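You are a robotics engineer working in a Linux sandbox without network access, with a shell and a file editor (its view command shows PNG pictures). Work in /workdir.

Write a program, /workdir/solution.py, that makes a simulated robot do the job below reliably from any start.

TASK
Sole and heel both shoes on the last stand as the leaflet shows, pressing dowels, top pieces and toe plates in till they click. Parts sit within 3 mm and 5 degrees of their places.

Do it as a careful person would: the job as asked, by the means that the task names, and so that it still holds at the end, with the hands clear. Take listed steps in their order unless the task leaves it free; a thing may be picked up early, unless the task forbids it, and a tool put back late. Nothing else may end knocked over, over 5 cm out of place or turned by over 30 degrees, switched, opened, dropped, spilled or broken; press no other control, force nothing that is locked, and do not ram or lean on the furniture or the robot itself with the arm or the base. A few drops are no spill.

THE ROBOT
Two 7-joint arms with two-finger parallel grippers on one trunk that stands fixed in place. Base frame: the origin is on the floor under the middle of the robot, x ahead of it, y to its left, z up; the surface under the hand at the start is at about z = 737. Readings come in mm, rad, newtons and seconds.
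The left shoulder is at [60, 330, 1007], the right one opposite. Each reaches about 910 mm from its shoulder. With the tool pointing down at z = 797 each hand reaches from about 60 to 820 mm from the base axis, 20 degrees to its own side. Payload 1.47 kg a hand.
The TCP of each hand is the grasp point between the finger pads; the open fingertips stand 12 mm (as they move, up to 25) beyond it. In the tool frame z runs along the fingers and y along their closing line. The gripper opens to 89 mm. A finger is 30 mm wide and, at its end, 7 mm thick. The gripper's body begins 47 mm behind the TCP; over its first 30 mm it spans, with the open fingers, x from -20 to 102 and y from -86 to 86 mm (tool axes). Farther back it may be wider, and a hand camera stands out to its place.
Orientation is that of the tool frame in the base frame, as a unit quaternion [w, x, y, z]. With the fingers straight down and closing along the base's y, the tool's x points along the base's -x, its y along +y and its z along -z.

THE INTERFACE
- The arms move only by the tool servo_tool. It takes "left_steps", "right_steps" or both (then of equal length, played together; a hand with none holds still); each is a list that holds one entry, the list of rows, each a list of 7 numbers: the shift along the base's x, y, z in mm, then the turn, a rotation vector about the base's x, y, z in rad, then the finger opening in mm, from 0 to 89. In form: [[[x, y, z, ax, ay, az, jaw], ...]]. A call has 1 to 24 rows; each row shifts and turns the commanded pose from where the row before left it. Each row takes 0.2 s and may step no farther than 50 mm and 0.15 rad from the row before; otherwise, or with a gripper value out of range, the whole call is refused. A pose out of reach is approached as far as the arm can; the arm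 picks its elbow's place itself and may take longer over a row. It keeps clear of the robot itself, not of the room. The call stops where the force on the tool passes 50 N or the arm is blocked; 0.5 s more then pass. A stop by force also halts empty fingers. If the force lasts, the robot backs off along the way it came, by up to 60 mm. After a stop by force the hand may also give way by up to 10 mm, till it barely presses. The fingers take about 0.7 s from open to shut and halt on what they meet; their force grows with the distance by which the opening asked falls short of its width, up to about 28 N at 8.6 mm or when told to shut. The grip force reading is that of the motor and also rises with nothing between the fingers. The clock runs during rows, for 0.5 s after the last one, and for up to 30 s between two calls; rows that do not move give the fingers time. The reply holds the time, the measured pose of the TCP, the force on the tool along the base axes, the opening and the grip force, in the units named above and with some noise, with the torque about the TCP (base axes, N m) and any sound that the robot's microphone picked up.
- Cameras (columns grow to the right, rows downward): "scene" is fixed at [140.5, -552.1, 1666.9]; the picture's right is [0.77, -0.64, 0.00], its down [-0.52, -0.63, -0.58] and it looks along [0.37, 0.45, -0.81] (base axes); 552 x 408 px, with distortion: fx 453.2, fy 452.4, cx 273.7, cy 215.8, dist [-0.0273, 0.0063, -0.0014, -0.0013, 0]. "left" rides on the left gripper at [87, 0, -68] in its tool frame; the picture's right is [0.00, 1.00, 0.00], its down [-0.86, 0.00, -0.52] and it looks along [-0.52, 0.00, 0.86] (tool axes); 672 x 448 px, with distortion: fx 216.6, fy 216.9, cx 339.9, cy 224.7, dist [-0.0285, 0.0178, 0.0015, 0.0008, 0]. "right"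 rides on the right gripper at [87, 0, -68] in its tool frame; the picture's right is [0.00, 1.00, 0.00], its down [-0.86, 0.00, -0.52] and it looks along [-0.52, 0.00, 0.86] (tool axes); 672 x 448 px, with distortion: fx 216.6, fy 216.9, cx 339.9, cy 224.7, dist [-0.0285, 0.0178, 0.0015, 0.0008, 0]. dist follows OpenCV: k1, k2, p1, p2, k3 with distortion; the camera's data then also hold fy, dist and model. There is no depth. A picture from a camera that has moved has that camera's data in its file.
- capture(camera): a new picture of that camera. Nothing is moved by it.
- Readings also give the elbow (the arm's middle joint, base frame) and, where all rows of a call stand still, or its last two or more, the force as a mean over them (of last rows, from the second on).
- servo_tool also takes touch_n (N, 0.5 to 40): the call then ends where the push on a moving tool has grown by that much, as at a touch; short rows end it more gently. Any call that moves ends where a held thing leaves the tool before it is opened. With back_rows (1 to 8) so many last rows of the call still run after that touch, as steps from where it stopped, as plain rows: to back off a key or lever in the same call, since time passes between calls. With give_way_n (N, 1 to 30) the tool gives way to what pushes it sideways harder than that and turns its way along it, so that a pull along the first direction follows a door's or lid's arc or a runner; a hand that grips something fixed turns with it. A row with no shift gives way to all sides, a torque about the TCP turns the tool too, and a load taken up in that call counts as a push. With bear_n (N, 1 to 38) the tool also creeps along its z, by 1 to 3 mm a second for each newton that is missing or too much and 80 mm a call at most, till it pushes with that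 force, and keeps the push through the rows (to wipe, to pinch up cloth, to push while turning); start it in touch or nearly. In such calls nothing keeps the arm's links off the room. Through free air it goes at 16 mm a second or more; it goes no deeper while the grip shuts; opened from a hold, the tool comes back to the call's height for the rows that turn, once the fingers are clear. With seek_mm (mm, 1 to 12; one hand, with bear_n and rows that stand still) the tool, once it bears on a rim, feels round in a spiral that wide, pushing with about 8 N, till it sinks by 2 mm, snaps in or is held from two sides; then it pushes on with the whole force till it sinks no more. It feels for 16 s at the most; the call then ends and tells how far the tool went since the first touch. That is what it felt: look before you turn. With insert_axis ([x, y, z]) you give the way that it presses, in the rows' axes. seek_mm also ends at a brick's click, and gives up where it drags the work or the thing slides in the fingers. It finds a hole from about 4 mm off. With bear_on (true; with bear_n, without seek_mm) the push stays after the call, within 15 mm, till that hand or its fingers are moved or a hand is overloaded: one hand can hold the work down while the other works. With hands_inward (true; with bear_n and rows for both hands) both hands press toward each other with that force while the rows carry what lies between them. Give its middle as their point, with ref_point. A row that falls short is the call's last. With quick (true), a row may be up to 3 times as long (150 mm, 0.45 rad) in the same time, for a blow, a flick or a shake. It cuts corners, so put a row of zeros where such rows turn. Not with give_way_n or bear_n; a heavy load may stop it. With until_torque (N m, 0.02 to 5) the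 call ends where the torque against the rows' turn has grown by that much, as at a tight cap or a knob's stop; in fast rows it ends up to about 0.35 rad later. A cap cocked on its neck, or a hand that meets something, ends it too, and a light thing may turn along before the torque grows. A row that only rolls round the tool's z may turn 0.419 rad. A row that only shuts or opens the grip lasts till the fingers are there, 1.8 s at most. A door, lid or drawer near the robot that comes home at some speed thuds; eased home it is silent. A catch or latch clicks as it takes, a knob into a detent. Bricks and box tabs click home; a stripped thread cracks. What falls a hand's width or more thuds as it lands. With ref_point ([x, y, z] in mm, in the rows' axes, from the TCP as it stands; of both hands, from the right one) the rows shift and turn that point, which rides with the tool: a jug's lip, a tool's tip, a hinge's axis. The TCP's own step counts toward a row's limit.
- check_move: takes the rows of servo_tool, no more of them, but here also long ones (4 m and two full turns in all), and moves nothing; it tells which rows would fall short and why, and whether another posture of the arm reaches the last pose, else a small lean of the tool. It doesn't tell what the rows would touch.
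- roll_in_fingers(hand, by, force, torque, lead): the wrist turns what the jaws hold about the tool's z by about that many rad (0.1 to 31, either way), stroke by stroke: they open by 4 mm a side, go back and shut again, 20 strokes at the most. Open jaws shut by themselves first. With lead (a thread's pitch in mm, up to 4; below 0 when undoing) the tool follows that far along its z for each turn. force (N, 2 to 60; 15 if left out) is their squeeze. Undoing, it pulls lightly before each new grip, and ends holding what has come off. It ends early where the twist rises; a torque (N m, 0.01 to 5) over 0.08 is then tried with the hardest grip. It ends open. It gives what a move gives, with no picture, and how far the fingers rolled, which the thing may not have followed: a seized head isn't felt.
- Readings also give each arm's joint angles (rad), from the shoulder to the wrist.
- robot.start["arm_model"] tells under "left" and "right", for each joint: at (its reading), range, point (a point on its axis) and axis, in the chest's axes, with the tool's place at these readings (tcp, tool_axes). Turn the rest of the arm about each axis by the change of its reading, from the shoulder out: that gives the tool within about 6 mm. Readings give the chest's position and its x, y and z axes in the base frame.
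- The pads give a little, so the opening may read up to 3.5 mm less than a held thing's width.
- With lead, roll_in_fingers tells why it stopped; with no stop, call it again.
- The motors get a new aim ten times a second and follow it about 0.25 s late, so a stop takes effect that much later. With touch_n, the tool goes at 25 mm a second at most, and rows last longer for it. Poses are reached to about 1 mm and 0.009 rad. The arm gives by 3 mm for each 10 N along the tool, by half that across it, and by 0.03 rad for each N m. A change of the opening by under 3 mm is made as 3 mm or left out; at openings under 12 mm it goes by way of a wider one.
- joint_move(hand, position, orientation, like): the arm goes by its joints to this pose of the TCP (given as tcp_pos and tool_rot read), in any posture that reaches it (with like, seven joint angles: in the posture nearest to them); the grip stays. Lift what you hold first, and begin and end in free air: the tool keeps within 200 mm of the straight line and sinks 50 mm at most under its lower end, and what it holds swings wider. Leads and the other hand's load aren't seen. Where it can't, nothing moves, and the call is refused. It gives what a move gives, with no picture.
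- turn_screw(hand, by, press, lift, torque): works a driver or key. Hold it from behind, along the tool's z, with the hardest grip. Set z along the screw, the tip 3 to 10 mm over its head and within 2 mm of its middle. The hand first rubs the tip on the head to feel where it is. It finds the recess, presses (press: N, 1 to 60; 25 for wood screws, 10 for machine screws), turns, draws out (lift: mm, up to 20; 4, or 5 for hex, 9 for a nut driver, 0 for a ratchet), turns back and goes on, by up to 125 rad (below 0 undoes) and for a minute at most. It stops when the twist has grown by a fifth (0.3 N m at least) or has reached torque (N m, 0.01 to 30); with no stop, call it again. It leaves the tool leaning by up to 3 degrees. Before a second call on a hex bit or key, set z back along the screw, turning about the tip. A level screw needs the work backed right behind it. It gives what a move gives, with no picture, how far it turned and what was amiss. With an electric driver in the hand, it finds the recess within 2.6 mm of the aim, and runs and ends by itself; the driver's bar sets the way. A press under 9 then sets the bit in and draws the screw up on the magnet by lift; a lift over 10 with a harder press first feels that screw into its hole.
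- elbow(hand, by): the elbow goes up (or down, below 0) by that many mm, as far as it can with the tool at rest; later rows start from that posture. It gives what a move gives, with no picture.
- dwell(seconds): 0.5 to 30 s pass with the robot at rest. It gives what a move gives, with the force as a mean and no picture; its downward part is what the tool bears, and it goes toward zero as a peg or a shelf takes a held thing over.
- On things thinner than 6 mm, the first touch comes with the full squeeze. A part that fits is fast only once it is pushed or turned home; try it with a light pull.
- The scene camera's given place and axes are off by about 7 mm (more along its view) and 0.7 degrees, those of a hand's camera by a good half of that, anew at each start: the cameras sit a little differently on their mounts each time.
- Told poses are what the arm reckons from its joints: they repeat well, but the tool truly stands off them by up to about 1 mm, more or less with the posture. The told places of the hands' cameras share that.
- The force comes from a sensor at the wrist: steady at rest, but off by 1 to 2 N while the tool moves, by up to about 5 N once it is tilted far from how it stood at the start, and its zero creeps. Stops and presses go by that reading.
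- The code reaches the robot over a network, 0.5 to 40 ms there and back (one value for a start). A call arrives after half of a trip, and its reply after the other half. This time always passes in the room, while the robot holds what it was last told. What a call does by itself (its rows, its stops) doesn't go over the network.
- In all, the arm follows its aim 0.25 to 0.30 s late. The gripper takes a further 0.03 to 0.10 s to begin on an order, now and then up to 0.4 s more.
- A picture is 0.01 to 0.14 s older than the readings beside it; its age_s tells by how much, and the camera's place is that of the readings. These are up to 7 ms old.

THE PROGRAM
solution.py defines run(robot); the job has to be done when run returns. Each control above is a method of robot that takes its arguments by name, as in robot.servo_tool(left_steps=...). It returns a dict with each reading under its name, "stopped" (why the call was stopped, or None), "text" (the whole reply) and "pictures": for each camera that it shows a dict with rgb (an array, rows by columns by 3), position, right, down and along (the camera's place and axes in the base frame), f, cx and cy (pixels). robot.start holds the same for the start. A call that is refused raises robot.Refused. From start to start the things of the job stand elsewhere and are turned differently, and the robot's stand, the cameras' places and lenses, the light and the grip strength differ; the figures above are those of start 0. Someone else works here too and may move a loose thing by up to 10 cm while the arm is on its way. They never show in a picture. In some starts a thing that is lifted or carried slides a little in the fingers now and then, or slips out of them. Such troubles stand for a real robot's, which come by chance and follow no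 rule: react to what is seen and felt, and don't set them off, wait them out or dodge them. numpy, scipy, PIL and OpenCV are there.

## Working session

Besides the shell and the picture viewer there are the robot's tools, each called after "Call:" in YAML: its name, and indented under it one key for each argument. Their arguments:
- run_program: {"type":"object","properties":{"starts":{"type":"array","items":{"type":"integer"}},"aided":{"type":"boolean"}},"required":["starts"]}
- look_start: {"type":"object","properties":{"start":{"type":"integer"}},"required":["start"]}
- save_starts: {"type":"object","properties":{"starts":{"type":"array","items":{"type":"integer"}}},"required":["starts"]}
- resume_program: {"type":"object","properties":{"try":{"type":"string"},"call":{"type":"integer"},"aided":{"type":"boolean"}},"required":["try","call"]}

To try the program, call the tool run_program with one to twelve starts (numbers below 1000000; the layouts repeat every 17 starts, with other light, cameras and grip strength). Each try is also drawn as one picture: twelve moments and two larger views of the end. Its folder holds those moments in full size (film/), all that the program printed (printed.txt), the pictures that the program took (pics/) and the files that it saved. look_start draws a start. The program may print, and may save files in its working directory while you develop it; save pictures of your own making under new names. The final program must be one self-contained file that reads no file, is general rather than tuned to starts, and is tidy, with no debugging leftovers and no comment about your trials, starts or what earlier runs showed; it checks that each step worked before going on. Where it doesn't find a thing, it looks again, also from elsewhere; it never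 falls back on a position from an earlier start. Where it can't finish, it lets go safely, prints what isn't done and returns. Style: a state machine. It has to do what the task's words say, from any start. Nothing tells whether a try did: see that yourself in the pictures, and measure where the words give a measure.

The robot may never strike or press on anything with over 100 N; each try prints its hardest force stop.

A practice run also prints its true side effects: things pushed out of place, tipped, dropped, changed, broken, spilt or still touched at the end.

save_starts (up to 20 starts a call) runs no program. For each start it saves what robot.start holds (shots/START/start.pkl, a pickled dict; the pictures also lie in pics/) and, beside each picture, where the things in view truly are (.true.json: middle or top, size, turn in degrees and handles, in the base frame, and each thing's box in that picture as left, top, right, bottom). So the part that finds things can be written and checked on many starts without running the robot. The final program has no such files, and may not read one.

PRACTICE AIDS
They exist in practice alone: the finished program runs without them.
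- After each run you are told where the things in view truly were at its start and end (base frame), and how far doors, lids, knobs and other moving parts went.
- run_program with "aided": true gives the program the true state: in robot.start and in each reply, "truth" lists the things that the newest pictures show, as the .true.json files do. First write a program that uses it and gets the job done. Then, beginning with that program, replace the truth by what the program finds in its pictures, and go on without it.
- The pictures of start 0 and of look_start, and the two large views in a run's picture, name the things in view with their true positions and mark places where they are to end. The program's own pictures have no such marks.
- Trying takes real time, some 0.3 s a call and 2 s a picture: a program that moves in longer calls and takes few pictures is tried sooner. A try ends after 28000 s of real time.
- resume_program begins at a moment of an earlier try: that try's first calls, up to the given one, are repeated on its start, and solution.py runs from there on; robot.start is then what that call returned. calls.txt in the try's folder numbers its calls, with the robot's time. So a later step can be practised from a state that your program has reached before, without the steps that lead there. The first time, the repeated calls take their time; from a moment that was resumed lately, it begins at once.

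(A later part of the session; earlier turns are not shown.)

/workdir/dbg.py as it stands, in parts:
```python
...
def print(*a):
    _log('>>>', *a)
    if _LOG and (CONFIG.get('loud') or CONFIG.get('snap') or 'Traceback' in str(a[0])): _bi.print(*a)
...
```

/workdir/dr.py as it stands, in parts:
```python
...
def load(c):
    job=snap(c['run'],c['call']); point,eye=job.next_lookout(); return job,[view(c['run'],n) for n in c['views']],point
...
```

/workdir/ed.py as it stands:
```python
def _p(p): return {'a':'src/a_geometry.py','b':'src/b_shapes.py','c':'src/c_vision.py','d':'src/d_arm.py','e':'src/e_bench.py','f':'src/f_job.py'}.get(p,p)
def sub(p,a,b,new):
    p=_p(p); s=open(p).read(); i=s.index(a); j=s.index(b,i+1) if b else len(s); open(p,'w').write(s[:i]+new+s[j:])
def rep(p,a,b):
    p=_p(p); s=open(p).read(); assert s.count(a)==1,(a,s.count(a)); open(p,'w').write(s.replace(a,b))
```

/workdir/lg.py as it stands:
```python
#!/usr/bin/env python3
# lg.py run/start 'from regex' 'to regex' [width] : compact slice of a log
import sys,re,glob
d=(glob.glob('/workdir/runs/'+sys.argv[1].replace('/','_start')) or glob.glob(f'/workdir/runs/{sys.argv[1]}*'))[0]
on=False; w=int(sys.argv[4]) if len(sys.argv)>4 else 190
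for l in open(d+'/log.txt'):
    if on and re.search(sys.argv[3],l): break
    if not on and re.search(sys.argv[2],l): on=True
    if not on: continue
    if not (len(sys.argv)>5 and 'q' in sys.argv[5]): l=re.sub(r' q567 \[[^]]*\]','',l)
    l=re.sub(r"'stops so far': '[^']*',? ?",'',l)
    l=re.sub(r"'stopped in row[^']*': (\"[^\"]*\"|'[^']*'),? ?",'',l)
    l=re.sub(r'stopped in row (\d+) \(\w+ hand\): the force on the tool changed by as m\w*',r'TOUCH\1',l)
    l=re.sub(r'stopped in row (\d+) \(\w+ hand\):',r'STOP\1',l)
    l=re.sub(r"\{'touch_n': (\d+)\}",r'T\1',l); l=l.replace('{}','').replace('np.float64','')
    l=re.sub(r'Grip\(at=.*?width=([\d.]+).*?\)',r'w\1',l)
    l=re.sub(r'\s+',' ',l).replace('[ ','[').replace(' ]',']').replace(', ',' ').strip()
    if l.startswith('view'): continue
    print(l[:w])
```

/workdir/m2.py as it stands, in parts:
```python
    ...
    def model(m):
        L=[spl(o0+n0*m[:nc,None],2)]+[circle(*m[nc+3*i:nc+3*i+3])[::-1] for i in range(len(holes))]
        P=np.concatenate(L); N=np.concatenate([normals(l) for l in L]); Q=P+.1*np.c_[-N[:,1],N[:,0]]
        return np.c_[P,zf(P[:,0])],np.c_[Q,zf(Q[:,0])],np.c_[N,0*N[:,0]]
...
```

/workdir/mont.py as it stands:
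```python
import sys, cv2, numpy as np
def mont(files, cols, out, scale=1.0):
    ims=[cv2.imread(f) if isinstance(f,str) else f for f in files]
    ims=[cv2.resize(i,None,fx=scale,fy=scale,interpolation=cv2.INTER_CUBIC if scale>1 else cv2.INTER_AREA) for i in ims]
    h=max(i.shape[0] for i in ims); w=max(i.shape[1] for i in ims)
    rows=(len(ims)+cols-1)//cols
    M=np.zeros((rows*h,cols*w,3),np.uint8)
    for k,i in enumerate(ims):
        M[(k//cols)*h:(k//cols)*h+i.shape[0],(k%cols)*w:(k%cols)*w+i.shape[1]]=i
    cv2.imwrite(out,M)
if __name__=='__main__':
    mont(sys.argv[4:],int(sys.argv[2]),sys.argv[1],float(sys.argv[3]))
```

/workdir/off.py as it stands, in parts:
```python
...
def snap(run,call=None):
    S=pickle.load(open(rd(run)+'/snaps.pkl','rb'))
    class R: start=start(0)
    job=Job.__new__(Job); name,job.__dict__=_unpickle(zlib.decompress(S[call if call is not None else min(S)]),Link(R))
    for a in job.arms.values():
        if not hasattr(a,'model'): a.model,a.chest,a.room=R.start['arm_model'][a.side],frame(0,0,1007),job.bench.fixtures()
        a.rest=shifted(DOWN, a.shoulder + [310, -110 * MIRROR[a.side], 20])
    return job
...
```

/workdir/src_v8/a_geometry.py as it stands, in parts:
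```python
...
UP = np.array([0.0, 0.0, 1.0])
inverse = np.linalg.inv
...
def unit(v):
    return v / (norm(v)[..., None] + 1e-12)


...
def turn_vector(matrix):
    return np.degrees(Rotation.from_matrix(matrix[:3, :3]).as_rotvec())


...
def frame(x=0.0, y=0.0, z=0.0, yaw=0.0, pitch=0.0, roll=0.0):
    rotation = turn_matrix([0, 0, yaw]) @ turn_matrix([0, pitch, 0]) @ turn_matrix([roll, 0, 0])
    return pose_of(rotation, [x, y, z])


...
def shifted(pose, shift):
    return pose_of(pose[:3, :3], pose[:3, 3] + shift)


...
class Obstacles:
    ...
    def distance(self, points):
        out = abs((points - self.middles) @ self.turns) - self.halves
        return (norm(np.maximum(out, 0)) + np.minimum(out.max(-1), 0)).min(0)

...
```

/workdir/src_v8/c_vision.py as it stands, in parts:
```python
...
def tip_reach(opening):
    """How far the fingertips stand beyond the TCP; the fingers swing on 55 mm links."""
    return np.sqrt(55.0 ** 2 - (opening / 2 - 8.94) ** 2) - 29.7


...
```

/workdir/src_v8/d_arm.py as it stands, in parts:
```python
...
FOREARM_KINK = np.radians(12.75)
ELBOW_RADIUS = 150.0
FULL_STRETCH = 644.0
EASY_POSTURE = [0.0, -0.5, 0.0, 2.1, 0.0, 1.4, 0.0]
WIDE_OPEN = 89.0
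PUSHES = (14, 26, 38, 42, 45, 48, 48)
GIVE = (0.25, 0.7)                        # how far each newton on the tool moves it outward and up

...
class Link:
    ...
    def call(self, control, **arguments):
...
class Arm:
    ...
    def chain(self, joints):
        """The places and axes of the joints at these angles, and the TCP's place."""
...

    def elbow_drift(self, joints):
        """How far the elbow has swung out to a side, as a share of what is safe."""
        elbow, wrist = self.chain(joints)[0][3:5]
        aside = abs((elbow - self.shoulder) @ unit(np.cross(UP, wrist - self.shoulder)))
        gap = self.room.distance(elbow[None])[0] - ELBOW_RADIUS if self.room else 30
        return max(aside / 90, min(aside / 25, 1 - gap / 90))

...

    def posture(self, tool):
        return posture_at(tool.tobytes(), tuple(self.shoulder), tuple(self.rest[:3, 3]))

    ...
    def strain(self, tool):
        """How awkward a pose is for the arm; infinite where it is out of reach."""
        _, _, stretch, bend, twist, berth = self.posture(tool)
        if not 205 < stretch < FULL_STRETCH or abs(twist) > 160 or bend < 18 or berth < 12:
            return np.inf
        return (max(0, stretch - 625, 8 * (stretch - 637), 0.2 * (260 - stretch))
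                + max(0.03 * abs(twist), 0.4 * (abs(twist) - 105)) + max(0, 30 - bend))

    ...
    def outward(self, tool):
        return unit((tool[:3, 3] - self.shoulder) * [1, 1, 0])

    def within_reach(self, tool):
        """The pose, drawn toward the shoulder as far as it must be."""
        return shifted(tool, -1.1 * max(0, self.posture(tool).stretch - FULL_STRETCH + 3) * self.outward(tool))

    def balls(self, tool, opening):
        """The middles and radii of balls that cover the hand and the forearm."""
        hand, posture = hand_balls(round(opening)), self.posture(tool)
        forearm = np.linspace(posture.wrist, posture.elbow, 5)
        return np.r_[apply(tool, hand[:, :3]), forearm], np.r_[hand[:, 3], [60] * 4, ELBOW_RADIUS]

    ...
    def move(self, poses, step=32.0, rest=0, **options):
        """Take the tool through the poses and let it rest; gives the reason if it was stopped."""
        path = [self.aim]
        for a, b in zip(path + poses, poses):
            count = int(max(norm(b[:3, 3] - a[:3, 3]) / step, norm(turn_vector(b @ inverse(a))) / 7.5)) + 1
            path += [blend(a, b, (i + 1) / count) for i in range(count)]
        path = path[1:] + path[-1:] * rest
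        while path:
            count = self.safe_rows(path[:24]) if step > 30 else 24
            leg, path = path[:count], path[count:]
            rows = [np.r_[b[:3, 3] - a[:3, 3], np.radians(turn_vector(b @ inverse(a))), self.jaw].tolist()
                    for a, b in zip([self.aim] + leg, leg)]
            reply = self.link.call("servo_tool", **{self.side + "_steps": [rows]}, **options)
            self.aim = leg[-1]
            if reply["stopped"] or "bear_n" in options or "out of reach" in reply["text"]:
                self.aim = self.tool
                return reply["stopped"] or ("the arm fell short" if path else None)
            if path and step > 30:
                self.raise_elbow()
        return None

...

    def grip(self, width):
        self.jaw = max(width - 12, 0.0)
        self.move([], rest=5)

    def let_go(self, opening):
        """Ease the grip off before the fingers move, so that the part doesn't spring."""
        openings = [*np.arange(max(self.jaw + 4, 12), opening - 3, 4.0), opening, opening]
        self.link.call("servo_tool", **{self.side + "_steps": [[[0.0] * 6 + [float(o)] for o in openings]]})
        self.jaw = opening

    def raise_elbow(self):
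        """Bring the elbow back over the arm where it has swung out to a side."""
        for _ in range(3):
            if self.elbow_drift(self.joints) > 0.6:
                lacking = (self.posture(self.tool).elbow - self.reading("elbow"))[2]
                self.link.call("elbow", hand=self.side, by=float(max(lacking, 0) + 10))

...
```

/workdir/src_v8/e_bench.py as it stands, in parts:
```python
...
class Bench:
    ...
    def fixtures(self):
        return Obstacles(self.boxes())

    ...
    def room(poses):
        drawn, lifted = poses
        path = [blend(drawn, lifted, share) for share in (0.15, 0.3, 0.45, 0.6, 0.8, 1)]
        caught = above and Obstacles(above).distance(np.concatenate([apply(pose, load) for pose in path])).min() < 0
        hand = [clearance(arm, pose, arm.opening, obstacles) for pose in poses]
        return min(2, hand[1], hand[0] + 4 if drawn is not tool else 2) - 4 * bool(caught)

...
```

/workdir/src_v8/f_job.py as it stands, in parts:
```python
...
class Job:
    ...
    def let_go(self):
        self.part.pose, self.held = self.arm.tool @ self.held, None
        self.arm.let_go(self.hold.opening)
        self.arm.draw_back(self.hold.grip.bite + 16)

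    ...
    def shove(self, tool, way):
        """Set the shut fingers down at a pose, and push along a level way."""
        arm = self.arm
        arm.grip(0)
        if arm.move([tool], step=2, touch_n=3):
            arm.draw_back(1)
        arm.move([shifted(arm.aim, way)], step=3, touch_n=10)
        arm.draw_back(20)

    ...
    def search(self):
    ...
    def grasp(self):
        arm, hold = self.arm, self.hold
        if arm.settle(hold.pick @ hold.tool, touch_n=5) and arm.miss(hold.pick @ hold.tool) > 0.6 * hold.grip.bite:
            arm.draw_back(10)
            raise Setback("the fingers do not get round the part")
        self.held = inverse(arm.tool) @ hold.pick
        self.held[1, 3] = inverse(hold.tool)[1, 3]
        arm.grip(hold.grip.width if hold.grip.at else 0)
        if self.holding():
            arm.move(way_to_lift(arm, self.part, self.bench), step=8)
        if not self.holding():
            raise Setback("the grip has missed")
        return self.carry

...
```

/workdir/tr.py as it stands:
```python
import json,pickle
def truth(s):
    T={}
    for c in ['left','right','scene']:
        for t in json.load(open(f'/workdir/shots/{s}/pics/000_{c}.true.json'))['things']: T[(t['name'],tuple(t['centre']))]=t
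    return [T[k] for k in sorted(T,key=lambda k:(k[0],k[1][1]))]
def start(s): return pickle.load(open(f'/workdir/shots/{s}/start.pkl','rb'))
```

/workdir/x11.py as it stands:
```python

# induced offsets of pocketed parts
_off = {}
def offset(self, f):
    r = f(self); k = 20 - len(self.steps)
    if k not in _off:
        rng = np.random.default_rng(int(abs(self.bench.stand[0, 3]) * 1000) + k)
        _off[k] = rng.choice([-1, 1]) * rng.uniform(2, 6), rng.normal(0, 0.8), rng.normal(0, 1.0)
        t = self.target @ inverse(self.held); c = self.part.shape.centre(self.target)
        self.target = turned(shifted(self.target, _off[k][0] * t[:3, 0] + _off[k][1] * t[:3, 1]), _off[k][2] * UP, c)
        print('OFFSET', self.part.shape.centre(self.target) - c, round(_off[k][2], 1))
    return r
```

```bash
cd /workdir && grep -n -A6 'ROOM_BLOCKS' src/b_shapes.py | head -20; grep -iE 'wall|leant' runs/046_start11/printed.txt runs/046_start16/printed.txt | head; cat t53.py; grep -E '#628 ' runs/046_start11/log.txt | cut -c1-900; grep -E 'calibrate [34]' runs/046_start11/log.txt runs/046_start16/log.txt | cut -c1-200
```

```text
265:ROOM_BLOCKS = [((-200, -1000, 0), (800, 1000, -200)),
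266-               ((-600, 642, -200), (800, 1000, 1000)), ((494, -1000, -200), (800, 1000, 1000)),
267-               ((-70, -596, 0), (280, -1000, 32)), ((-90, -660, 0), (50, -1000, 130)),
268-               ((-22, -109, 0), (120, 109, 10)), ((26, -85, 0), (54, 85, 16)), ((15, -75, 0), (65, 75, 16)),
269-               *(((x - 6, y - 6, 0), (x + 6, y + 6, 15)) for x, y in BOLTS)]
270-# A shoe's upper and its post: x from, x to, half the width, depth under the heel seat.
271-SHOE_BLOCKS = [(-22, 140, 26, 52), (-16, 100, 18, 80), (140, 190, 24, 34), (26, 58, 16, 120)]
from off import *
import cProfile
run,call=sys.argv[1],int(sys.argv[2])
job=snap(run,call); S=job.bench.stand; print(ps(S))
for part in job.loose(job.step.shape):
    print('part',ps(inverse(S)@part.pose), (inverse(S)@part.pose)[:3,2])
    t=time.time()
    for detour,errand,holds in job.errands(part):
        H=sorted(holds,key=lambda h:h.cost); print(detour,errand,len(H),f'{time.time()-t:.0f}s',*[f'| {h.arm.side[0]} {h.cost:.0f} w{h.grip.width:.0f} {h.part.shape.name[:4]}{apply(inverse(S),h.part.shape.centre(h.put))[:2].round() if detour>300 else ""} {h.grip.at} {tuple(map(int,h.manner))} t{180-tilt_of(h.pick@h.tool):.0f}/{180-tilt_of(h.put@h.tool):.0f}' for h in H[:2]])
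   #628 t1547 l 9 [   0.     0.  -241.7] j89 {'touch_n': 6} -> [380.9, 137.9, 894.3] F [-2.0, -0.6, 1.1] o 88.9 g 0.1 q567 [  76.  -47.  -67.  168.   24.   11. -175.] E-43/216/234 stopped in row 6 (left hand): the arm was blocked (forearm on somethin {'the left forearm leant on something, up to 98 N': '', 'hardest press of base, trunk or arm so far': '98 N', 'stops so far': '2, the hardest at 50 N', 'stopped in row 6 (left hand)': 'the arm was blocked (forearm on something outside); the commanded pose is now the measured one'}
runs/046_start11/log.txt:  calibrate 4 [-1.51  4.97  0.26] [-0.15 -0.21 -0.07] [341.03 -27.71 860.79] yaw -3.4 tilt 0.0 None
runs/046_start11/log.txt:  calibrate 4 [-1.52  4.75  0.87] [-0.15 -0.22 -0.06] [341.08 -27.66 860.14] yaw -3.5 tilt 0.0 860.1314418839048
runs/046_start11/log.txt:  calibrate 4 [ 1.11  4.99 -8.42] [0.1  0.17 0.08] [340.95 -27.42 860.81] yaw -3.4 tilt 0.0 None
runs/046_start11/log.txt:  calibrate 4 [ 1.11  4.69 -7.61] [0.11 0.18 0.06] [341.01 -27.5  859.94] yaw -3.3 tilt 0.0 859.9314418839048
runs/046_start16/log.txt:  calibrate 4 [ 1.38 -1.3   4.34] [ 0.03 -0.1  -0.67] [346.05 -81.33 865.27] yaw -0.7 tilt 0.0 None
runs/046_start16/log.txt:  calibrate 4 [ 1.38 -1.58  5.11] [ 0.03 -0.11 -0.64] [346.1  -81.26 864.44] yaw -0.8 tilt 0.0 864.4314418839048
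runs/046_start16/log.txt:  calibrate 4 [-4.52  0.86  1.34] [ 0.12  0.24 -0.16] [346.21 -81.43 865.6 ] yaw -0.7 tilt 0.0 None
runs/046_start16/log.txt:  calibrate 4 [-4.51  0.62  2.05] [ 0.13  0.24 -0.17] [346.27 -81.5  864.84] yaw -0.7 tilt 0.0 864.8314418839047
```

```bash
cd /workdir && cat off.py | head -60; cat > t70.py <<'E'
from off import *
import re,glob
job=snap('046_start11',630); a=job.arms['left']
for q in ([76,-47,-67,168,24,11,-175],[26,-69,-4,178,-10,40,-80],[27,-69,-6,177,-12,42,-74]):
    P,A,t=a.chain(np.array(q,float)); print(q); print(P.round(), t.round())
print(np.degrees(a.model['range']).round())
# how tightly do the arms fold in normal runs
for d in sorted(glob.glob('runs/043_*')+glob.glob('runs/039_*')+glob.glob('runs/046_*')):
    Q=[];S=[]
    for l in open(d+'/log.txt'):
        m=re.search(r'q567 \[([^]]*)\] E-?\d+/\d+/(\d+)',l)
        if m: Q.append([float(x) for x in m.group(1).split()]); S.append(float(m.group(2)))
    Q=np.array(Q); print(d[5:], 'q2min',Q[:,1].min(),'q4max',Q[:,3].max(),'|q7|',abs(Q[:,6]).max(),'stretch',min(S), 'leant' if 'leant' in open(d+'/log.txt').read() else '')
E
python3 t70.py
```

```text
import glob,time,sys,pickle,zlib
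OFFLINE=True; CONFIG={}
for f in sorted(glob.glob('/workdir/src/*.py')): exec(compile(open(f).read(),f,'exec'))
exec(compile(open('/workdir/dbg.py').read(),'dbg.py','exec'))
from tr import *
from mont import mont
SH=_SHAPES; ps=_ps; ST=_S; rawfit=_fit
def rd(run): return (glob.glob(f'/workdir/runs/{run}') or glob.glob('/workdir/runs/'+run.replace('/','_start')) or glob.glob(f'/workdir/runs/{run}*'))[0]
def view(run,n):
    d=pickle.load(open(f'{rd(run)}/view_{int(n):03d}.pkl','rb')); p=d['picture']; p['rgb']=cv2.imdecode(p['png'],1)[:,:,::-1]
    o=None
    if d['obstacles']: o=Obstacles.__new__(Obstacles); o.__dict__=d['obstacles']
    v=View(p,d['fix'],d['grey'],d['tool'],d['opening'],o); v.n=int(n); v.truth=d.get('truth'); return v
def snap(run,call=None):
    S=pickle.load(open(rd(run)+'/snaps.pkl','rb'))
    class R: start=start(0)
    job=Job.__new__(Job); name,job.__dict__=_unpickle(zlib.decompress(S[call if call is not None else min(S)]),Link(R))
    for a in job.arms.values():
        if not hasattr(a,'model'): a.model,a.chest,a.room=R.start['arm_model'][a.side],frame(0,0,1007),job.bench.fixtures()
        a.rest=shifted(DOWN, a.shoulder + [310, -110 * MIRROR[a.side], 20])
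    return job
def draw(im,v,shape,pose,c=(0,255,0),sc=1,o=(0,0)):
    P=apply(pose,shape.contour(v,pose)[0])
    for p,s in zip(v.project(P),v.shows(P)): cv2.circle(im,tuple(((p+.5-o)*sc-.5).round().astype(int)),0 if sc<2 else 1,c if s else (0,0,255),-1)
def image(v,sc=1): return cv2.resize(np.ascontiguousarray(v.rgb[:,:,::-1].astype(np.uint8)),None,fx=sc,fy=sc,interpolation=cv2.INTER_CUBIC if sc>1 else cv2.INTER_AREA)
if __name__=='__main__':
    # off.py cols scale run:n ...   (suffix - for no overlay)
    cols,sc=int(sys.argv[1]),float(sys.argv[2]); ims=[]
    for a in sys.argv[3:]:
        if ':' in a: run,a=a.split(':')
        v=view(run,a.rstrip('-')); im=image(v,sc)
        if not a.endswith('-'):
            for k,ns,pose in pickle.load(open(rd(run)+'/fits.pkl','rb')):
                if v.n in ns: draw(im,v,SH[k],pose,(0,255,0),sc)
        cv2.putText(im,f'{run}:{a}',(5,20),0,0.6,(0,255,255),2); ims.append(im)
    mont(ims,cols,'/workdir/v/a.png')
import builtins; say=builtins.print
>>> [76, -47, -67, 168, 24, 11, -175]
>>> [[  60.  330. 1007.]
 [  60.  330. 1007.]
 [   8.  538. 1207.]
 [  58.  536. 1222.]
 [ 256.  304. 1046.]
 [ 256.  304. 1046.]
 [ 348.  249.  986.]] [376. 135. 893.]
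>>> [26, -69, -4, 178, -10, 40, -80]
>>> [[  60.  330. 1007.]
 [  60.  330. 1007.]
 [-186.  450. 1112.]
 [-167.  445. 1161.]
 [ 149.  298. 1122.]
 [ 149.  298. 1122.]
 [ 253.  248. 1078.]] [327. 223. 951.]
>>> [27, -69, -6, 177, -12, 42, -74]
>>> [[  60.  330. 1007.]
 [  60.  330. 1007.]
 [-184.  454. 1112.]
 [-165.  451. 1161.]
 [ 151.  301. 1128.]
 [ 151.  301. 1128.]
 [ 254.  250. 1082.]] [326. 226. 953.]
>>> [[-175.  175.]
 [-116.  118.]
 [-175.  175.]
 [  -3.  181.]
 [-175.  175.]
 [ -95.  178.]
 [-175.  175.]]
>>> 039_start19 q2min -47.0 q4max 166.0 |q7| 149.0 stretch 212.0 
>>> 039_start20 q2min -34.0 q4max 163.0 |q7| 114.0 stretch 227.0 
>>> 039_start21 q2min -42.0 q4max 159.0 |q7| 163.0 stretch 249.0 
>>> 039_start26 q2min -33.0 q4max 151.0 |q7| 142.0 stretch 288.0 
>>> 039_start29 q2min -36.0 q4max 166.0 |q7| 139.0 stretch 209.0 
>>> 039_start32 q2min -63.0 q4max 165.0 |q7| 155.0 stretch 208.0 
>>> 039_start33 q2min -43.0 q4max 166.0 |q7| 153.0 stretch 211.0 
>>> 039_start34 q2min -36.0 q4max 166.0 |q7| 153.0 stretch 212.0 
>>> 039_start35 q2min -39.0 q4max 167.0 |q7| 151.0 stretch 206.0 
>>> 039_start39 q2min -44.0 q4max 158.0 |q7| 157.0 stretch 255.0 
>>> 039_start40 q2min -44.0 q4max 167.0 |q7| 155.0 stretch 219.0 
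>>> 039_start45 q2min -49.0 q4max 166.0 |q7| 153.0 stretch 213.0 
>>> 043_start36 q2min -48.0 q4max 165.0 |q7| 163.0 stretch 213.0 
>>> 043_start37 q2min -38.0 q4max 162.0 |q7| 136.0 stretch 230.0 
>>> 043_start38 q2min -41.0 q4max 159.0 |q7| 151.0 stretch 248.0 
>>> 043_start41 q2min -44.0 q4max 166.0 |q7| 156.0 stretch 209.0 
>>> 043_start42 q2min -34.0 q4max 151.0 |q7| 116.0 stretch 286.0 
>>> 043_start43 q2min -36.0 q4max 150.0 |q7| 149.0 stretch 291.0 
>>> 043_start44 q2min -33.0 q4max 140.0 |q7| 115.0 stretch 342.0 
>>> 043_start46 q2min -34.0 q4max 167.0 |q7| 117.0 stretch 208.0 
>>> 043_start47 q2min -33.0 q4max 158.0 |q7| 145.0 stretch 254.0 
>>> 043_start48 q2min -41.0 q4max 145.0 |q7| 151.0 stretch 317.0 
>>> 043_start49 q2min -34.0 q4max 162.0 |q7| 142.0 stretch 229.0 
>>> 043_start50 q2min -44.0 q4max 166.0 |q7| 155.0 stretch 210.0 
>>> 046_start1 q2min -73.0 q4max 166.0 |q7| 153.0 stretch 209.0 
>>> 046_start11 q2min -73.0 q4max 175.0 |q7| 177.0 stretch 173.0 leant
>>> 046_start12 q2min -48.0 q4max 167.0 |q7| 151.0 stretch 207.0 
>>> 046_start13 q2min -40.0 q4max 156.0 |q7| 145.0 stretch 263.0 
>>> 046_start15 q2min -43.0 q4max 162.0 |q7| 157.0 stretch 234.0 
>>> 046_start16 q2min -69.0 q4max 178.0 |q7| 161.0 stretch 148.0 leant
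>>> 046_start3 q2min -45.0 q4max 164.0 |q7| 158.0 stretch 215.0 
>>> 046_start4 q2min -46.0 q4max 164.0 |q7| 164.0 stretch 233.0 
>>> 046_start6 q2min -34.0 q4max 141.0 |q7| 156.0 stretch 339.0 
>>> 046_start9 q2min -34.0 q4max 156.0 |q7| 149.0 stretch 260.0 
```

```bash
cd /workdir && cat > t70.py <<'E'
from off import *
import re,glob
for d in sorted(glob.glob('runs/043_*')+glob.glob('runs/039_*')+glob.glob('runs/046_*')):
    S=pickle.load(open(d+'/snaps.pkl','rb')); job=snap(d[5:],max(S)); room=job.bench.fixtures()
    G=[]
    for l in open(d+'/log.txt'):
        m=re.search(r'#(\d+) t\d+ (\w) .*q567 \[([^]]*)\] E-?\d+/\d+/(\d+)',l)
        if m:
            a=job.arms['left' if m.group(2)=='l' else 'right']; q=np.array([float(x) for x in m.group(3).split()])
            G.append((round(room.distance(a.chain(q)[0][3][None])[0]),int(m.group(1)),m.group(2)))
    say(d[5:],sorted(G)[:3])
E
python3 t70.py
```

```text
039_start19 [(201, 424, 'l'), (202, 401, 'l'), (207, 22, 'l')]
039_start20 [(184, 22, 'l'), (192, 25, 'l'), (202, 23, 'l')]
039_start21 [(229, 22, 'l'), (234, 262, 'l'), (234, 263, 'l')]
039_start26 [(264, 364, 'l'), (264, 365, 'l'), (268, 362, 'l')]
039_start29 [(148, 490, 'l'), (153, 494, 'l'), (155, 27, 'l')]
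039_start32 [(249, 592, 'l'), (249, 953, 'l'), (253, 206, 'l')]
039_start33 [(196, 28, 'l'), (196, 412, 'l'), (197, 26, 'l')]
039_start34 [(225, 265, 'l'), (267, 269, 'l'), (272, 270, 'l')]
039_start35 [(189, 550, 'l'), (189, 551, 'l'), (206, 548, 'l')]
039_start39 [(214, 481, 'l'), (231, 24, 'l'), (246, 22, 'l')]
039_start40 [(231, 546, 'l'), (236, 547, 'l'), (236, 548, 'l')]
039_start45 [(246, 393, 'l'), (267, 545, 'l'), (268, 394, 'l')]
043_start36 [(186, 22, 'l'), (198, 23, 'l'), (200, 20, 'l')]
043_start37 [(200, 20, 'l'), (207, 21, 'l'), (214, 22, 'l')]
043_start38 [(225, 22, 'l'), (232, 24, 'l'), (232, 289, 'l')]
043_start41 [(251, 391, 'l'), (256, 392, 'l'), (260, 412, 'l')]
043_start42 [(241, 265, 'l'), (241, 266, 'l'), (246, 556, 'l')]
043_start43 [(263, 368, 'l'), (263, 369, 'l'), (267, 367, 'l')]
043_start44 [(275, 531, 'l'), (288, 535, 'l'), (293, 30, 'l')]
043_start46 [(153, 435, 'l'), (156, 23, 'l'), (157, 439, 'l')]
043_start47 [(257, 20, 'l'), (261, 27, 'l'), (266, 21, 'l')]
043_start48 [(251, 529, 'l'), (252, 542, 'l'), (252, 543, 'l')]
043_start49 [(308, 8, 'l'), (338, 9, 'l'), (338, 540, 'l')]
043_start50 [(183, 22, 'l'), (183, 23, 'l'), (183, 24, 'l')]
046_start1 [(113, 152, 'l'), (202, 237, 'l'), (205, 233, 'l')]
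046_start11 [(96, 628, 'l'), (96, 629, 'l'), (96, 630, 'l')]
046_start12 [(157, 274, 'l'), (162, 278, 'l'), (169, 27, 'l')]
046_start13 [(253, 756, 'l'), (255, 757, 'l'), (255, 758, 'l')]
046_start15 [(220, 625, 'l'), (236, 629, 'l'), (236, 630, 'l')]
046_start16 [(116, 1116, 'l'), (116, 1117, 'l'), (116, 1118, 'l')]
046_start3 [(187, 598, 'r'), (193, 597, 'r'), (198, 20, 'l')]
046_start4 [(161, 666, 'l'), (166, 667, 'l'), (166, 668, 'l')]
046_start6 [(237, 1901, 'l'), (241, 8, 'l'), (241, 1902, 'l')]
046_start9 [(218, 956, 'l'), (218, 957, 'l'), (230, 958, 'l')]
```

```bash
cd /workdir && grep -n -A4 'def tip_reach' src/*.py; ./ds.py 046 200 | head -70
```

```text
src/c_vision.py:35:def tip_reach(opening):
src/c_vision.py-36-    """How far the fingertips stand beyond the TCP; the fingers swing on 55 mm links."""
src/c_vision.py-37-    return np.sqrt(55.0 ** 2 - (opening / 2 - 8.94) ** 2) - 29.7
src/c_vision.py-38-
src/c_vision.py-39-
# 046_start1
  1 shank L #94 D[85 96 23] S2 FALSE [-182 237 -119] t47/0 err [-273 105 4] F[84 116 -124] t0/0 err [-2 -2 -1] via-set !notthere !NOWAY S F[85 117 -124] t160/0 !NOW… -124] t160/0 !NOWAY S !noreach GIVEUP
  2 cork filler L #299 via-set S F[160 60 15] t0/0 via-set S F[160 59 15] t0/0 via-set S F[161 59 15] t0/0 via-set S F[160 60 15] t0/0 via-set S F[161 59 15] t0/0 v…set S F[161 59 15] t0/0 via-set GIVEUP
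  7 dowel L #697 D[18 13 79] S F[44 3 -111] t90/90 err [0 0 -2] !NOWAY S F[44 2 -107] t90/90 !NOWAY S F[45 2 -110] t90/90 !NOWAY S F[44 1 -108] t90/90 !NOWAY S6 GIVEUP
  8 sole L #816 D[102 59 51] S F[103 59 11] t1/1 !nothome !notplace S F[102 53 11] t1/1 !nothome !nothome !nothome !notthere S F[103 54 11] t1/1 !nothome !notplace …t7/7 !nothome !nothome !nothome GIVEUP
# 046_start3
  1 shank L #86 D[73 328 24] S10 GIVEUP
  7 dowel L #378 via-set via-set via-set !SLIP S F[41 -118 -120] t90/90 via-set !notround via-set via-set !missed S F[31 -114 -121] t90/90 via-set !missed S F[31 -1…set !notround via-set !notround GIVEUP
  16 top piece L #884 !notthere S FALSE [53 322 -106] t171/0 err [-36 695 -4] D[11 -136 48] S9 via-set GIVEUP
  17 top piece R #1043 S FALSE [163 66 23] t0/90 err [1180 159 864] D[74 -10 50] S9 GIVEUP
  19 toe plate L #1253 !NOWAY S F[157 -45 -116] t53/59 err [-4 -5 1] !NOWAY S9 F[156 -42 -116] t53/59 err [-5 -2 1] !NOWAY GIVEUP
# 046_start4
  7 dowel L #372 via-set S F[161 59 20] t90/90 D[30 60 36] S2 F[71 115 -118] t90/90 err [-0 -1 2] via-set !notround via-set via-set !missed S F[78 114 -117] t90/90 …set !notround via-set !notround GIVEUP
# 046_start6
  7 dowel L #410 D[48 -136 53] S F[100 -128 -118] t90/90 err [-1 -1 2] via-set via-set !notround via-set S F[160 55 18] t90/90 !notthere S F[160 55 19] t90/90 via-s…20] t90/90 err [1 -2 1] via-set GIVEUP
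  8 sole L #621 D[110 178 -7] S F[111 179 -96] t0/0 !nothome !nothome !nothome !nothome !nothome !nothome !nothome !nothome !nothome !nothome !nothome !nothome !nothome GIVEUP
  16 pale lift R #1253 D[14 -60 46] !nothome !nothome !nothome !nothome !nothome !nothome !nothome !nothome !nothome !nothome !nothome !nothome !nothome GIVEUP
# 046_start9
  1 shank L #106 D[126 240 25] S F[155 238 -113] t0/0 via-set !missed S F[164 238 -113] t0/0 via-set !missed S F[173 233 -114] t0/0 via-set !missed S F[191 229 -114…2] via-set !missed S F[159 67 15] t4/4
  7 dowel L #461 via-set !notround via-set !notround via-set !notround via-set !notround via-set !missed S F[21 116 -118] t90/90 err [1 -0 2] via-set !notthere S F[… 2] via-set !notround !notround GIVEUP
# 046_start11
  1 shank L #83 D[145 313 24] S F[164 293 -105] t14/12 !missed S F[155 295 -106] t12/12 !notround !notround via-set !missed S F[157 296 -107] t12/12 !notround via-s…-104] t0/0 via-set S F[159 60 17] t0/0
  7 dowel L #497 via-set !missed S F[-4 69 -107] t90/90 via-set !missed S !TOUCH S F[-4 69 -107] t90/90 via-set !!!LEANT !!!LEANT !!!LEANT !noreach via-set !!!LEANT…69 -108] t89/90 via-set !missed GIVEUP
  16 top piece L #1472 D[14 60 48] S10 via-set GIVEUP
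# 046_start12
  1 shank L #87 D[79 136 25] S F[73 136 -125] t0/180 err [-0 0 -3] via-set via-set !notround via-set !notround via-set !notthere S F[73 135 -123] t0/180 via-set !no… via-set !missed S F[159 66 13] t7/176
  2 cork filler L #226 D[162 60 33] S2 F[160 76 -121] t180/180 !NOWAY S F[160 76 -121] t180/180 !NOWAY S F[159 76 -122] t180/180 !NOWAY S F[160 76 -122] t180/180 !N… F[158 76 -123] t180/180 !NOWAY GIVEUP
  9 sole R #601 D[98 -79 53] S F[118 -147 -106] t173/173 !NOWAY S F[118 -147 -106] t173/173 !NOWAY S F[117 -148 -106] t174/173 !NOWAY S F[118 -148 -106] t174/173 !N…7 -147 -106] t173/173 !NOWAY S4 GIVEUP
  18 top piece L #800 D[14 60 48] !notin !notin S2 F[-29 -402 -104] t6/0 err [-0 -1 -3] !notin !notin S2 F[-24 -402 -103] t6/0 err [-0 -1 -2] !notin !notin S3 FALSE [9 80 28] t13/0 err [64 477 129]
  19 toe plate L #1047 D[210 64 50] !SLIP S F[161 -533 -121] t180/180 err [-0 -1 -5] via-sli via-sli S F[143 -507 -122] t180/180 err [0 -0 -6] via-sli !notthere S F[…ies via-sli !lies via-sli !lies GIVEUP
# 046_start13
  9 sole R #538 D[95 -96 53] S5 F[92 -107 -88] t83/82 !NOWAY S5 GIVEUP
# 046_start15
  1 shank L #95 !missed S F[58 -246 -113] t0/0 via-set via-set via-set !missed S F[71 -246 -114] t0/0 via-set !missed S F[74 -245 -114] t0/0 via-set !missed S F[69 …-114] t0/0 via-set !notthere S4 GIVEUP
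  9 sole R #604 D[99 -95 53] S F[74 -171 -90] t167/167 via-set !NOWAY S F[72 -171 -92] t167/167 !NOWAY S2 F[72 -171 -92] t167/167 !NOWAY S2 F[72 -171 -92] t167/167 !NOWAY S4 GIVEUP
# 046_start16
  3 cork filler R #283 D[119 -287 33] S F[118 -324 -108] t10/12 !SLIP S2 F[154 -112 -117] t12/11 via-set !notthere via-set S F[159 -61 17] t0/0 !missed S F[159 -61 17] t0/0
  9 sole R #674 D[108 -189 19] S F[111 -186 -96] t23/23 !nothome !nothome !nothome !nothome
  13 pale lift R #1034 D[14 -60 46] S F[168 7 -122] t0/0 err [1 0 -2] !NOWAY S F[167 6 -120] t0/0 !NOWAY S2 !!!LEANT !BLOCKED S6 F[168 6 -120] t179/0 !NOWAY GIVEUP
  19 toe plate L #1369 via-set !notthere S3 F[116 -296 -106] t90/90 err [-1 -6 -1] via-set !notthere S3 F[116 -296 -104] t90/90 err [-1 -6 0] via-set !notthere S4 F[…err [-1 -5 4] via-set !notthere GIVEUP
{'shank': '3/19', 'cork filler': '2/19', 'dowel': '6/37', 'sole': '5/20', 'dark lift': '0/28', 'pale lift': '2/15', 'top piece': '3/13', 'toe plate': '3/12'}
```

```bash
cd /workdir && python3 - <<'E'
from ed import *
rep('d','FULL_STRETCH = 644.0','LEAST_STRETCH, FULL_STRETCH = 217.0, 644.0')
rep('d','if not 205 < stretch < FULL_STRETCH or','if not LEAST_STRETCH < stretch < FULL_STRETCH or')
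sub('d','    def elbow_drift','    def posture(self',
'''    def elbow_gap(self, joints):
        """How much room the elbow has at these angles."""
        return self.room.distance(self.chain(joints)[0][3:4])[0] - ELBOW_RADIUS if self.room else 30

    def elbow_drift(self, joints):
        """How far the elbow has swung out to a side, as a share of what is safe."""
        elbow, wrist = self.chain(joints)[0][3:5]
        aside = abs((elbow - self.shoulder) @ unit(np.cross(UP, wrist - self.shoulder)))
        return max(aside / 90, min(aside / 25, 1 - self.elbow_gap(joints) / 90))

    def safe_rows(self, path):
        """How many of the poses the arm can follow, with the least motion, before its elbow is at risk."""
        joints = self.joints
        least_gap = min(self.elbow_gap(joints) - 1, -10)
        for count, (a, b) in enumerate(zip([self.aim] + path, path)):
            places, axes, tcp = self.chain(joints)
            slopes = np.c_[np.radians(np.cross(axes, tcp - places)), axes].T
            wanted = np.r_[(b - a)[:3, 3], turn_vector(b @ inverse(a))]
            free = abs(joints + np.linalg.pinv(slopes) @ wanted) < JOINT_LIMIT
            joints = joints + np.linalg.pinv(slopes * free) @ wanted
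            if self.elbow_gap(joints) < least_gap or count > 1 and self.elbow_drift(joints) > 1:
                return count
        return len(path)

''')
rep('d','ELBOW_RADIUS = 150.0\n','ELBOW_RADIUS = 150.0\nJOINT_LIMIT = 175.0\n')
sub('d','    def within_reach','    def balls',
'''    def within_reach(self, tool):
        """The pose, drawn toward the shoulder or away from it as far as it must be."""
        stretch = self.posture(tool).stretch
        lacking = np.clip(stretch, LEAST_STRETCH + 3, FULL_STRETCH - 3) - stretch
        return shifted(tool, 1.1 * lacking * self.outward(tool))

''')
rep('d','''            leg, path = path[:count], path[count:]
''','''            if count == 0:
                return FELL_SHORT
            leg, path = path[:count], path[count:]
''')
rep('d','("the arm fell short" if path else None)','(FELL_SHORT if path else None)')
rep('d','WIDE_OPEN = 89.0\n','WIDE_OPEN = 89.0\nFELL_SHORT = "the arm fell short"\n')
sub('d','    def grip(self','    def raise_elbow',
'''    def ease_jaw(self, opening):
        """Shut or open the fingers little by little, so that a part is neither wedged nor springs."""
        stages = np.linspace(self.jaw, opening, int(abs(opening - self.jaw) / 3.6) + 1)[1:-1]
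        rows = [[0.0] * 6 + [float(stage)] for stage in [*stages[stages >= 12], opening, opening, opening]]
        self.link.call("servo_tool", **{self.side + "_steps": [rows]})
        self.jaw = opening

''')
rep('f','self.arm.let_go(self.hold.opening)','self.arm.ease_jaw(self.hold.opening)')
rep('f','''        arm.grip(0)
        if arm.move([tool], step=2, touch_n=3):''','''        arm.ease_jaw(0)
        if arm.move([tool], step=2, touch_n=3):''')
rep('f','''        arm.grip(hold.grip.width if hold.grip.at else 0)
''','''        arm.ease_jaw(max(hold.grip.width - 12, 0))
        if not hold.grip.at:              # the tips go deeper as they follow a part that turns between them
            arm.move([arm.aim @ frame(z=tip_reach(max(arm.opening, 18)) - tip_reach(18))], step=2)
            arm.ease_jaw(0)
''')
E
grep -n "\.grip(\|let_go(" src/*.py x9.py x11.py; grep -n "fell short" src/*.py; ./lg.py 046/15 '== approach \[1\]' '#175 ' 190 | grep -v 'fit mat\|TRUTH\|elbow\|== find\|== recover' | head -60
```

```text
src/f_job.py:235:    def let_go(self):
src/f_job.py:246:        self.let_go()
src/f_job.py:497:        self.let_go()
src/f_job.py:604:            self.let_go()
src/f_job.py:618:                self.let_go()
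x9.py:31:        self.arm.aim = self.arm.tool; self.arm.move([shifted(self.arm.tool, 40 * UP)]); self.travel(shifted(self.arm.rest, [0, 0, -150])); self.let_go()
src/d_arm.py:12:FELL_SHORT = "the arm fell short"
src/f_job.py:134:            if stopped and "fell short" not in stopped:
== approach [1] shank left call 95 real 220
plan left cost 171 w14.5 (False 180 0 0) pick [416.98 -137.02 778.26] yaw -6.3 tilt 180.0 put [443.9 155.16 898.14] yaw -0.5 tilt 168.5
>>> HOLD l 171 14 (0 180 0 0)
#96 t197 l 19 [-92.31 -221.43 -82.34] j20 -> [365.9 -186.7 833.5] F [0.3 0.3 0.1] o 20.0 g 0.0 E-17/55/531
fit shank v[23] q0.94 s0.76 [433.26 -138.44 757.2] yaw 173.6 tilt 0.3 d [0.37 0.34 0.41] [-0.28 0.1 -0.04]
>>> tight
#98 t201 l 7 [51.53 50.22 -37.01] j20 T10 -> [418.3 -137.0 796.0] F [0.3 0.4 0.0] o 20.0 g 0.0 E-16/56/513
fit shank v[23 24] q0.90 s0.79 [433.22 -138.67 758.24] yaw 173.5 tilt 3.9 d [-0.05 -0.34 1.04] [-3.66 0.2 -0.18]
fit shank v[23 24] q0.84 s0.78 [433.22 -138.73 758.3] yaw 173.5 tilt 0.0 d [0.01 0.06 0.05] [-0.01 0.01 0.05]
== grasp [1] shank left call 99 real 235
#100 t203 l 5 [-0.51 1.42 -16.57] j20 T5 -> [417.5 -135.0 781.7] F [0.2 1.5 3.4] o 20.0 g 0.7 E-17/59/499
#101 t204 l 3 [-0.04 -0.22 -1.24] j20 T5 -> [417.2 -135.3 781.7] F [0.0 0.4 0.9] o 20.0 g 0.0 E-17/61/499 TOUCH3
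#102 t206 l 5 [0. 0. 0.] j2 -> [417.4 -136.0 783.1] F [-0.3 0.6 3.8] o 0.0 g 22.6 E-17/61/499
>>> Setback: the grip has missed
#103 t208 l 4 [0. 0. 0.] j20 -> [417.8 -135.2 782.9] F [0.0 0.8 3.2] o 20.8 g 0.2 E-17/60/500
#104 t209 l 3 [0. 0. 19.8] j20 -> [418.1 -135.6 801.6] F [0.1 -0.2 -0.1] o 20.8 g 0.0 E-16/59/502
== search [1] shank left call 104 real 267
#105 t215 l 24 [-24.1 287.9 225.5] j20 -> [393.1 152.7 1026.8] F [0.1 0.1 -0.1] o 20.8 g 0.1 E7/29/398
#106 t219 l 18 [-24.1 287.9 0.] j20 -> [369.5 440.7 1027.4] F [0.2 0.1 0.0] o 20.8 g 0.0 E-7/31/368
#107 t224 r 19 [52.07 272.41 -161.43] j89 -> [423.4 -167.3 866.5] F [0.0 -0.5 0.2] o 88.8 g 0.0 E-4/19/298
#109 t229 r 24 [-20.83 30.96 -0.41] j89 -> [401.4 -136.7 866.0] F [-0.5 -0.4 0.3] o 88.8 g 0.1 E4/19/281
#110 t230 r 1 [0. 0. 0.] j89 -> [401.4 -136.7 866.1] F [-0.3 -0.7 0.2] o 88.8 g 0.0 E4/19/281
locate shank v[25 26] 7.5s [432.55 -150.63 758.54] yaw 178.9 tilt 0.0
>>> FOUND [58. -246. -113.] t0/0 err [-0. -1. -0.]
== plan [1] shank left call 111 real 289
== approach [1] shank left call 111 real 426
plan right cost 47 w64.0 (False 180 0 0) pick [366.09 -170.53 784.] yaw 89.7 tilt 180.0 put [552.83 -415.46 765.37] yaw -0.3 tilt 180.0
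>>> HOLD r 47 64 (0 180 0 0) via set down
#112 t265 r 23 [19.41 -79.1 -27.05] j77 -> [421.5 -214.9 839.6] F [0.3 -0.4 0.1] o 76.7 g 0.0 E-1/4/314
fit dark lift v[27] q0.94 s1.00 [351.94 -170.73 769.42] yaw -0.8 tilt 0.4 d [-0.17 -0.42 -0.34] [-0.34 0.05 -0.53]
#114 t267 r 7 [-55.55 44.18 -35.95] j77 -> [365.5 -171.1 803.8] F [-0.1 -0.3 0.5] o 76.7 g 0.0 E-0/1/273
fit dark lift v[27 28] q0.94 s1.00 [352.74 -170.62 769.89] yaw -0.8 tilt 0.6 d [0.79 0.12 0.41] [-0.12 0.25 0.04]
fit dark lift v[27 28] q0.94 s1.00 [352.68 -170.63 769.91] yaw -0.7 tilt 0.1 d [-0.05 0.05 0.08] [-0.06 0.01 0.15]
== grasp [1] shank left call 115 real 448
#116 t269 r 6 [1. 0.18 -19.6] j77 T5 -> [366.6 -170.8 783.7] F [0.2 -0.2 0.3] o 76.7 g 0.1 E-0/0/271
#117 t271 r 5 [0. 0. 0.] j52 -> [367.1 -171.1 784.4] F [0.0 0.1 1.8] o 63.7 g 28.5 E0/0/271
#118 t273 r 5 [0.42 -0.33 30.26] j52 -> [367.2 -170.9 814.9] F [0.0 -0.5 0.2] o 63.7 g 27.7 E-0/2/275
== carry [1] shank left call 118 real 457
== set_down [1] shank left call 118 real 457
#119 t278 r 22 [185.61 -244.62 -19.97] j52 -> [551.9 -416.1 794.2] F [0.2 -0.2 0.0] o 63.7 g 28.4 E8/35/424
#120 t279 r 4 [0.54 0.35 -9.56] j52 T4 -> [553.6 -415.5 785.0] F [-0.1 -0.6 0.1] o 63.7 g 28.0 E9/36/424
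#121 t280 r 3 [-0.48 -0.01 -0.04] j52 T4 -> [552.8 -415.5 785.1] F [0.2 -0.8 0.7] o 63.7 g 28.0 E8/36/425
#122 t284 r 19 [0. 0. -28.] j52 T4 -> [553.0 -415.9 766.9] F [0.2 -0.6 0.7] o 63.7 g 28.1 E9/38/425 TOUCH15
#123 t287 r 7 [0. 0. 0.] j77 -> [552.9 -415.9 766.9] F [-0.2 -0.2 0.2] o 77.2 g 0.1 E9/38/425
#124 t288 r 4 [0. 0. 22.] j77 -> [552.7 -415.8 788.5] F [0.0 -0.6 0.2] o 77.2 g 0.0 E8/35/426
== start_afresh [1] shank left call 124 real 472
== plan [1] shank left call 124 real 472
== approach [1] shank left call 124 real 623
plan right cost 47 w64.0 (False 180 0 0) pick [466.69 -171.4 784.92] yaw 89.4 tilt 180.0 put [462.84 -414.83 765.37] yaw -0.6 tilt 180.0
>>> HOLD r 47 64 (0 180 0 0) via set down
#125 t323 r 21 [-31.46 198.87 51.43] j77 -> [521.8 -217.4 839.6] F [0.4 -0.8 0.0] o 77.2 g 0.2 E0/2/407
fit dark lift v[29] q0.92 s1.00 [452.12 -171.55 769.55] yaw -0.7 tilt 0.4 d [-0.58 -0.34 -1.15] [-0.43 0.06 -0.11]
#127 t325 r 7 [-55.65 45.95 -35.83] j77 -> [466.2 -171.1 804.2] F [0.0 -0.6 0.0] o 77.2 g 0.0 E-0/1/362
fit dark lift v[29 30] q0.94 s1.00 [452.48 -171.53 769.49] yaw -0.8 tilt 0.7 d [0.35 -0.03 -0.14] [-0.14 0.31 -0.16]
fit dark lift v[29 30] q0.94 s1.00 [452.39 -171.53 769.52] yaw -0.7 tilt 0.1 d [-0.07 0.07 0.11] [-0.06 0.02 0.17]
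== grasp [1] shank left call 128 real 643
#129 t327 r 6 [0.21 -0.43 -20.28] j77 T5 -> [466.4 -170.8 783.5] F [0.3 -0.2 0.2] o 77.2 g 0.0 E-0/1/361
#130 t328 r 3 [-0. -0.52 0.15] j77 T5 -> [466.4 -171.4 783.9] F [-0.1 -0.3 0.0] o 77.2 g 0.1 E-0/1/363
#131 t330 r 5 [0. 0. 0.] j52 -> [466.3 -172.1 784.4] F [0.2 -0.1 1.6] o 63.7 g 28.0 E-0/1/362
#132 t332 r 5 [-0.09 -0.43 30.65] j52 -> [466.2 -171.9 815.0] F [0.2 -0.5 -0.1] o 63.7 g 27.8 E-0/1/365
```

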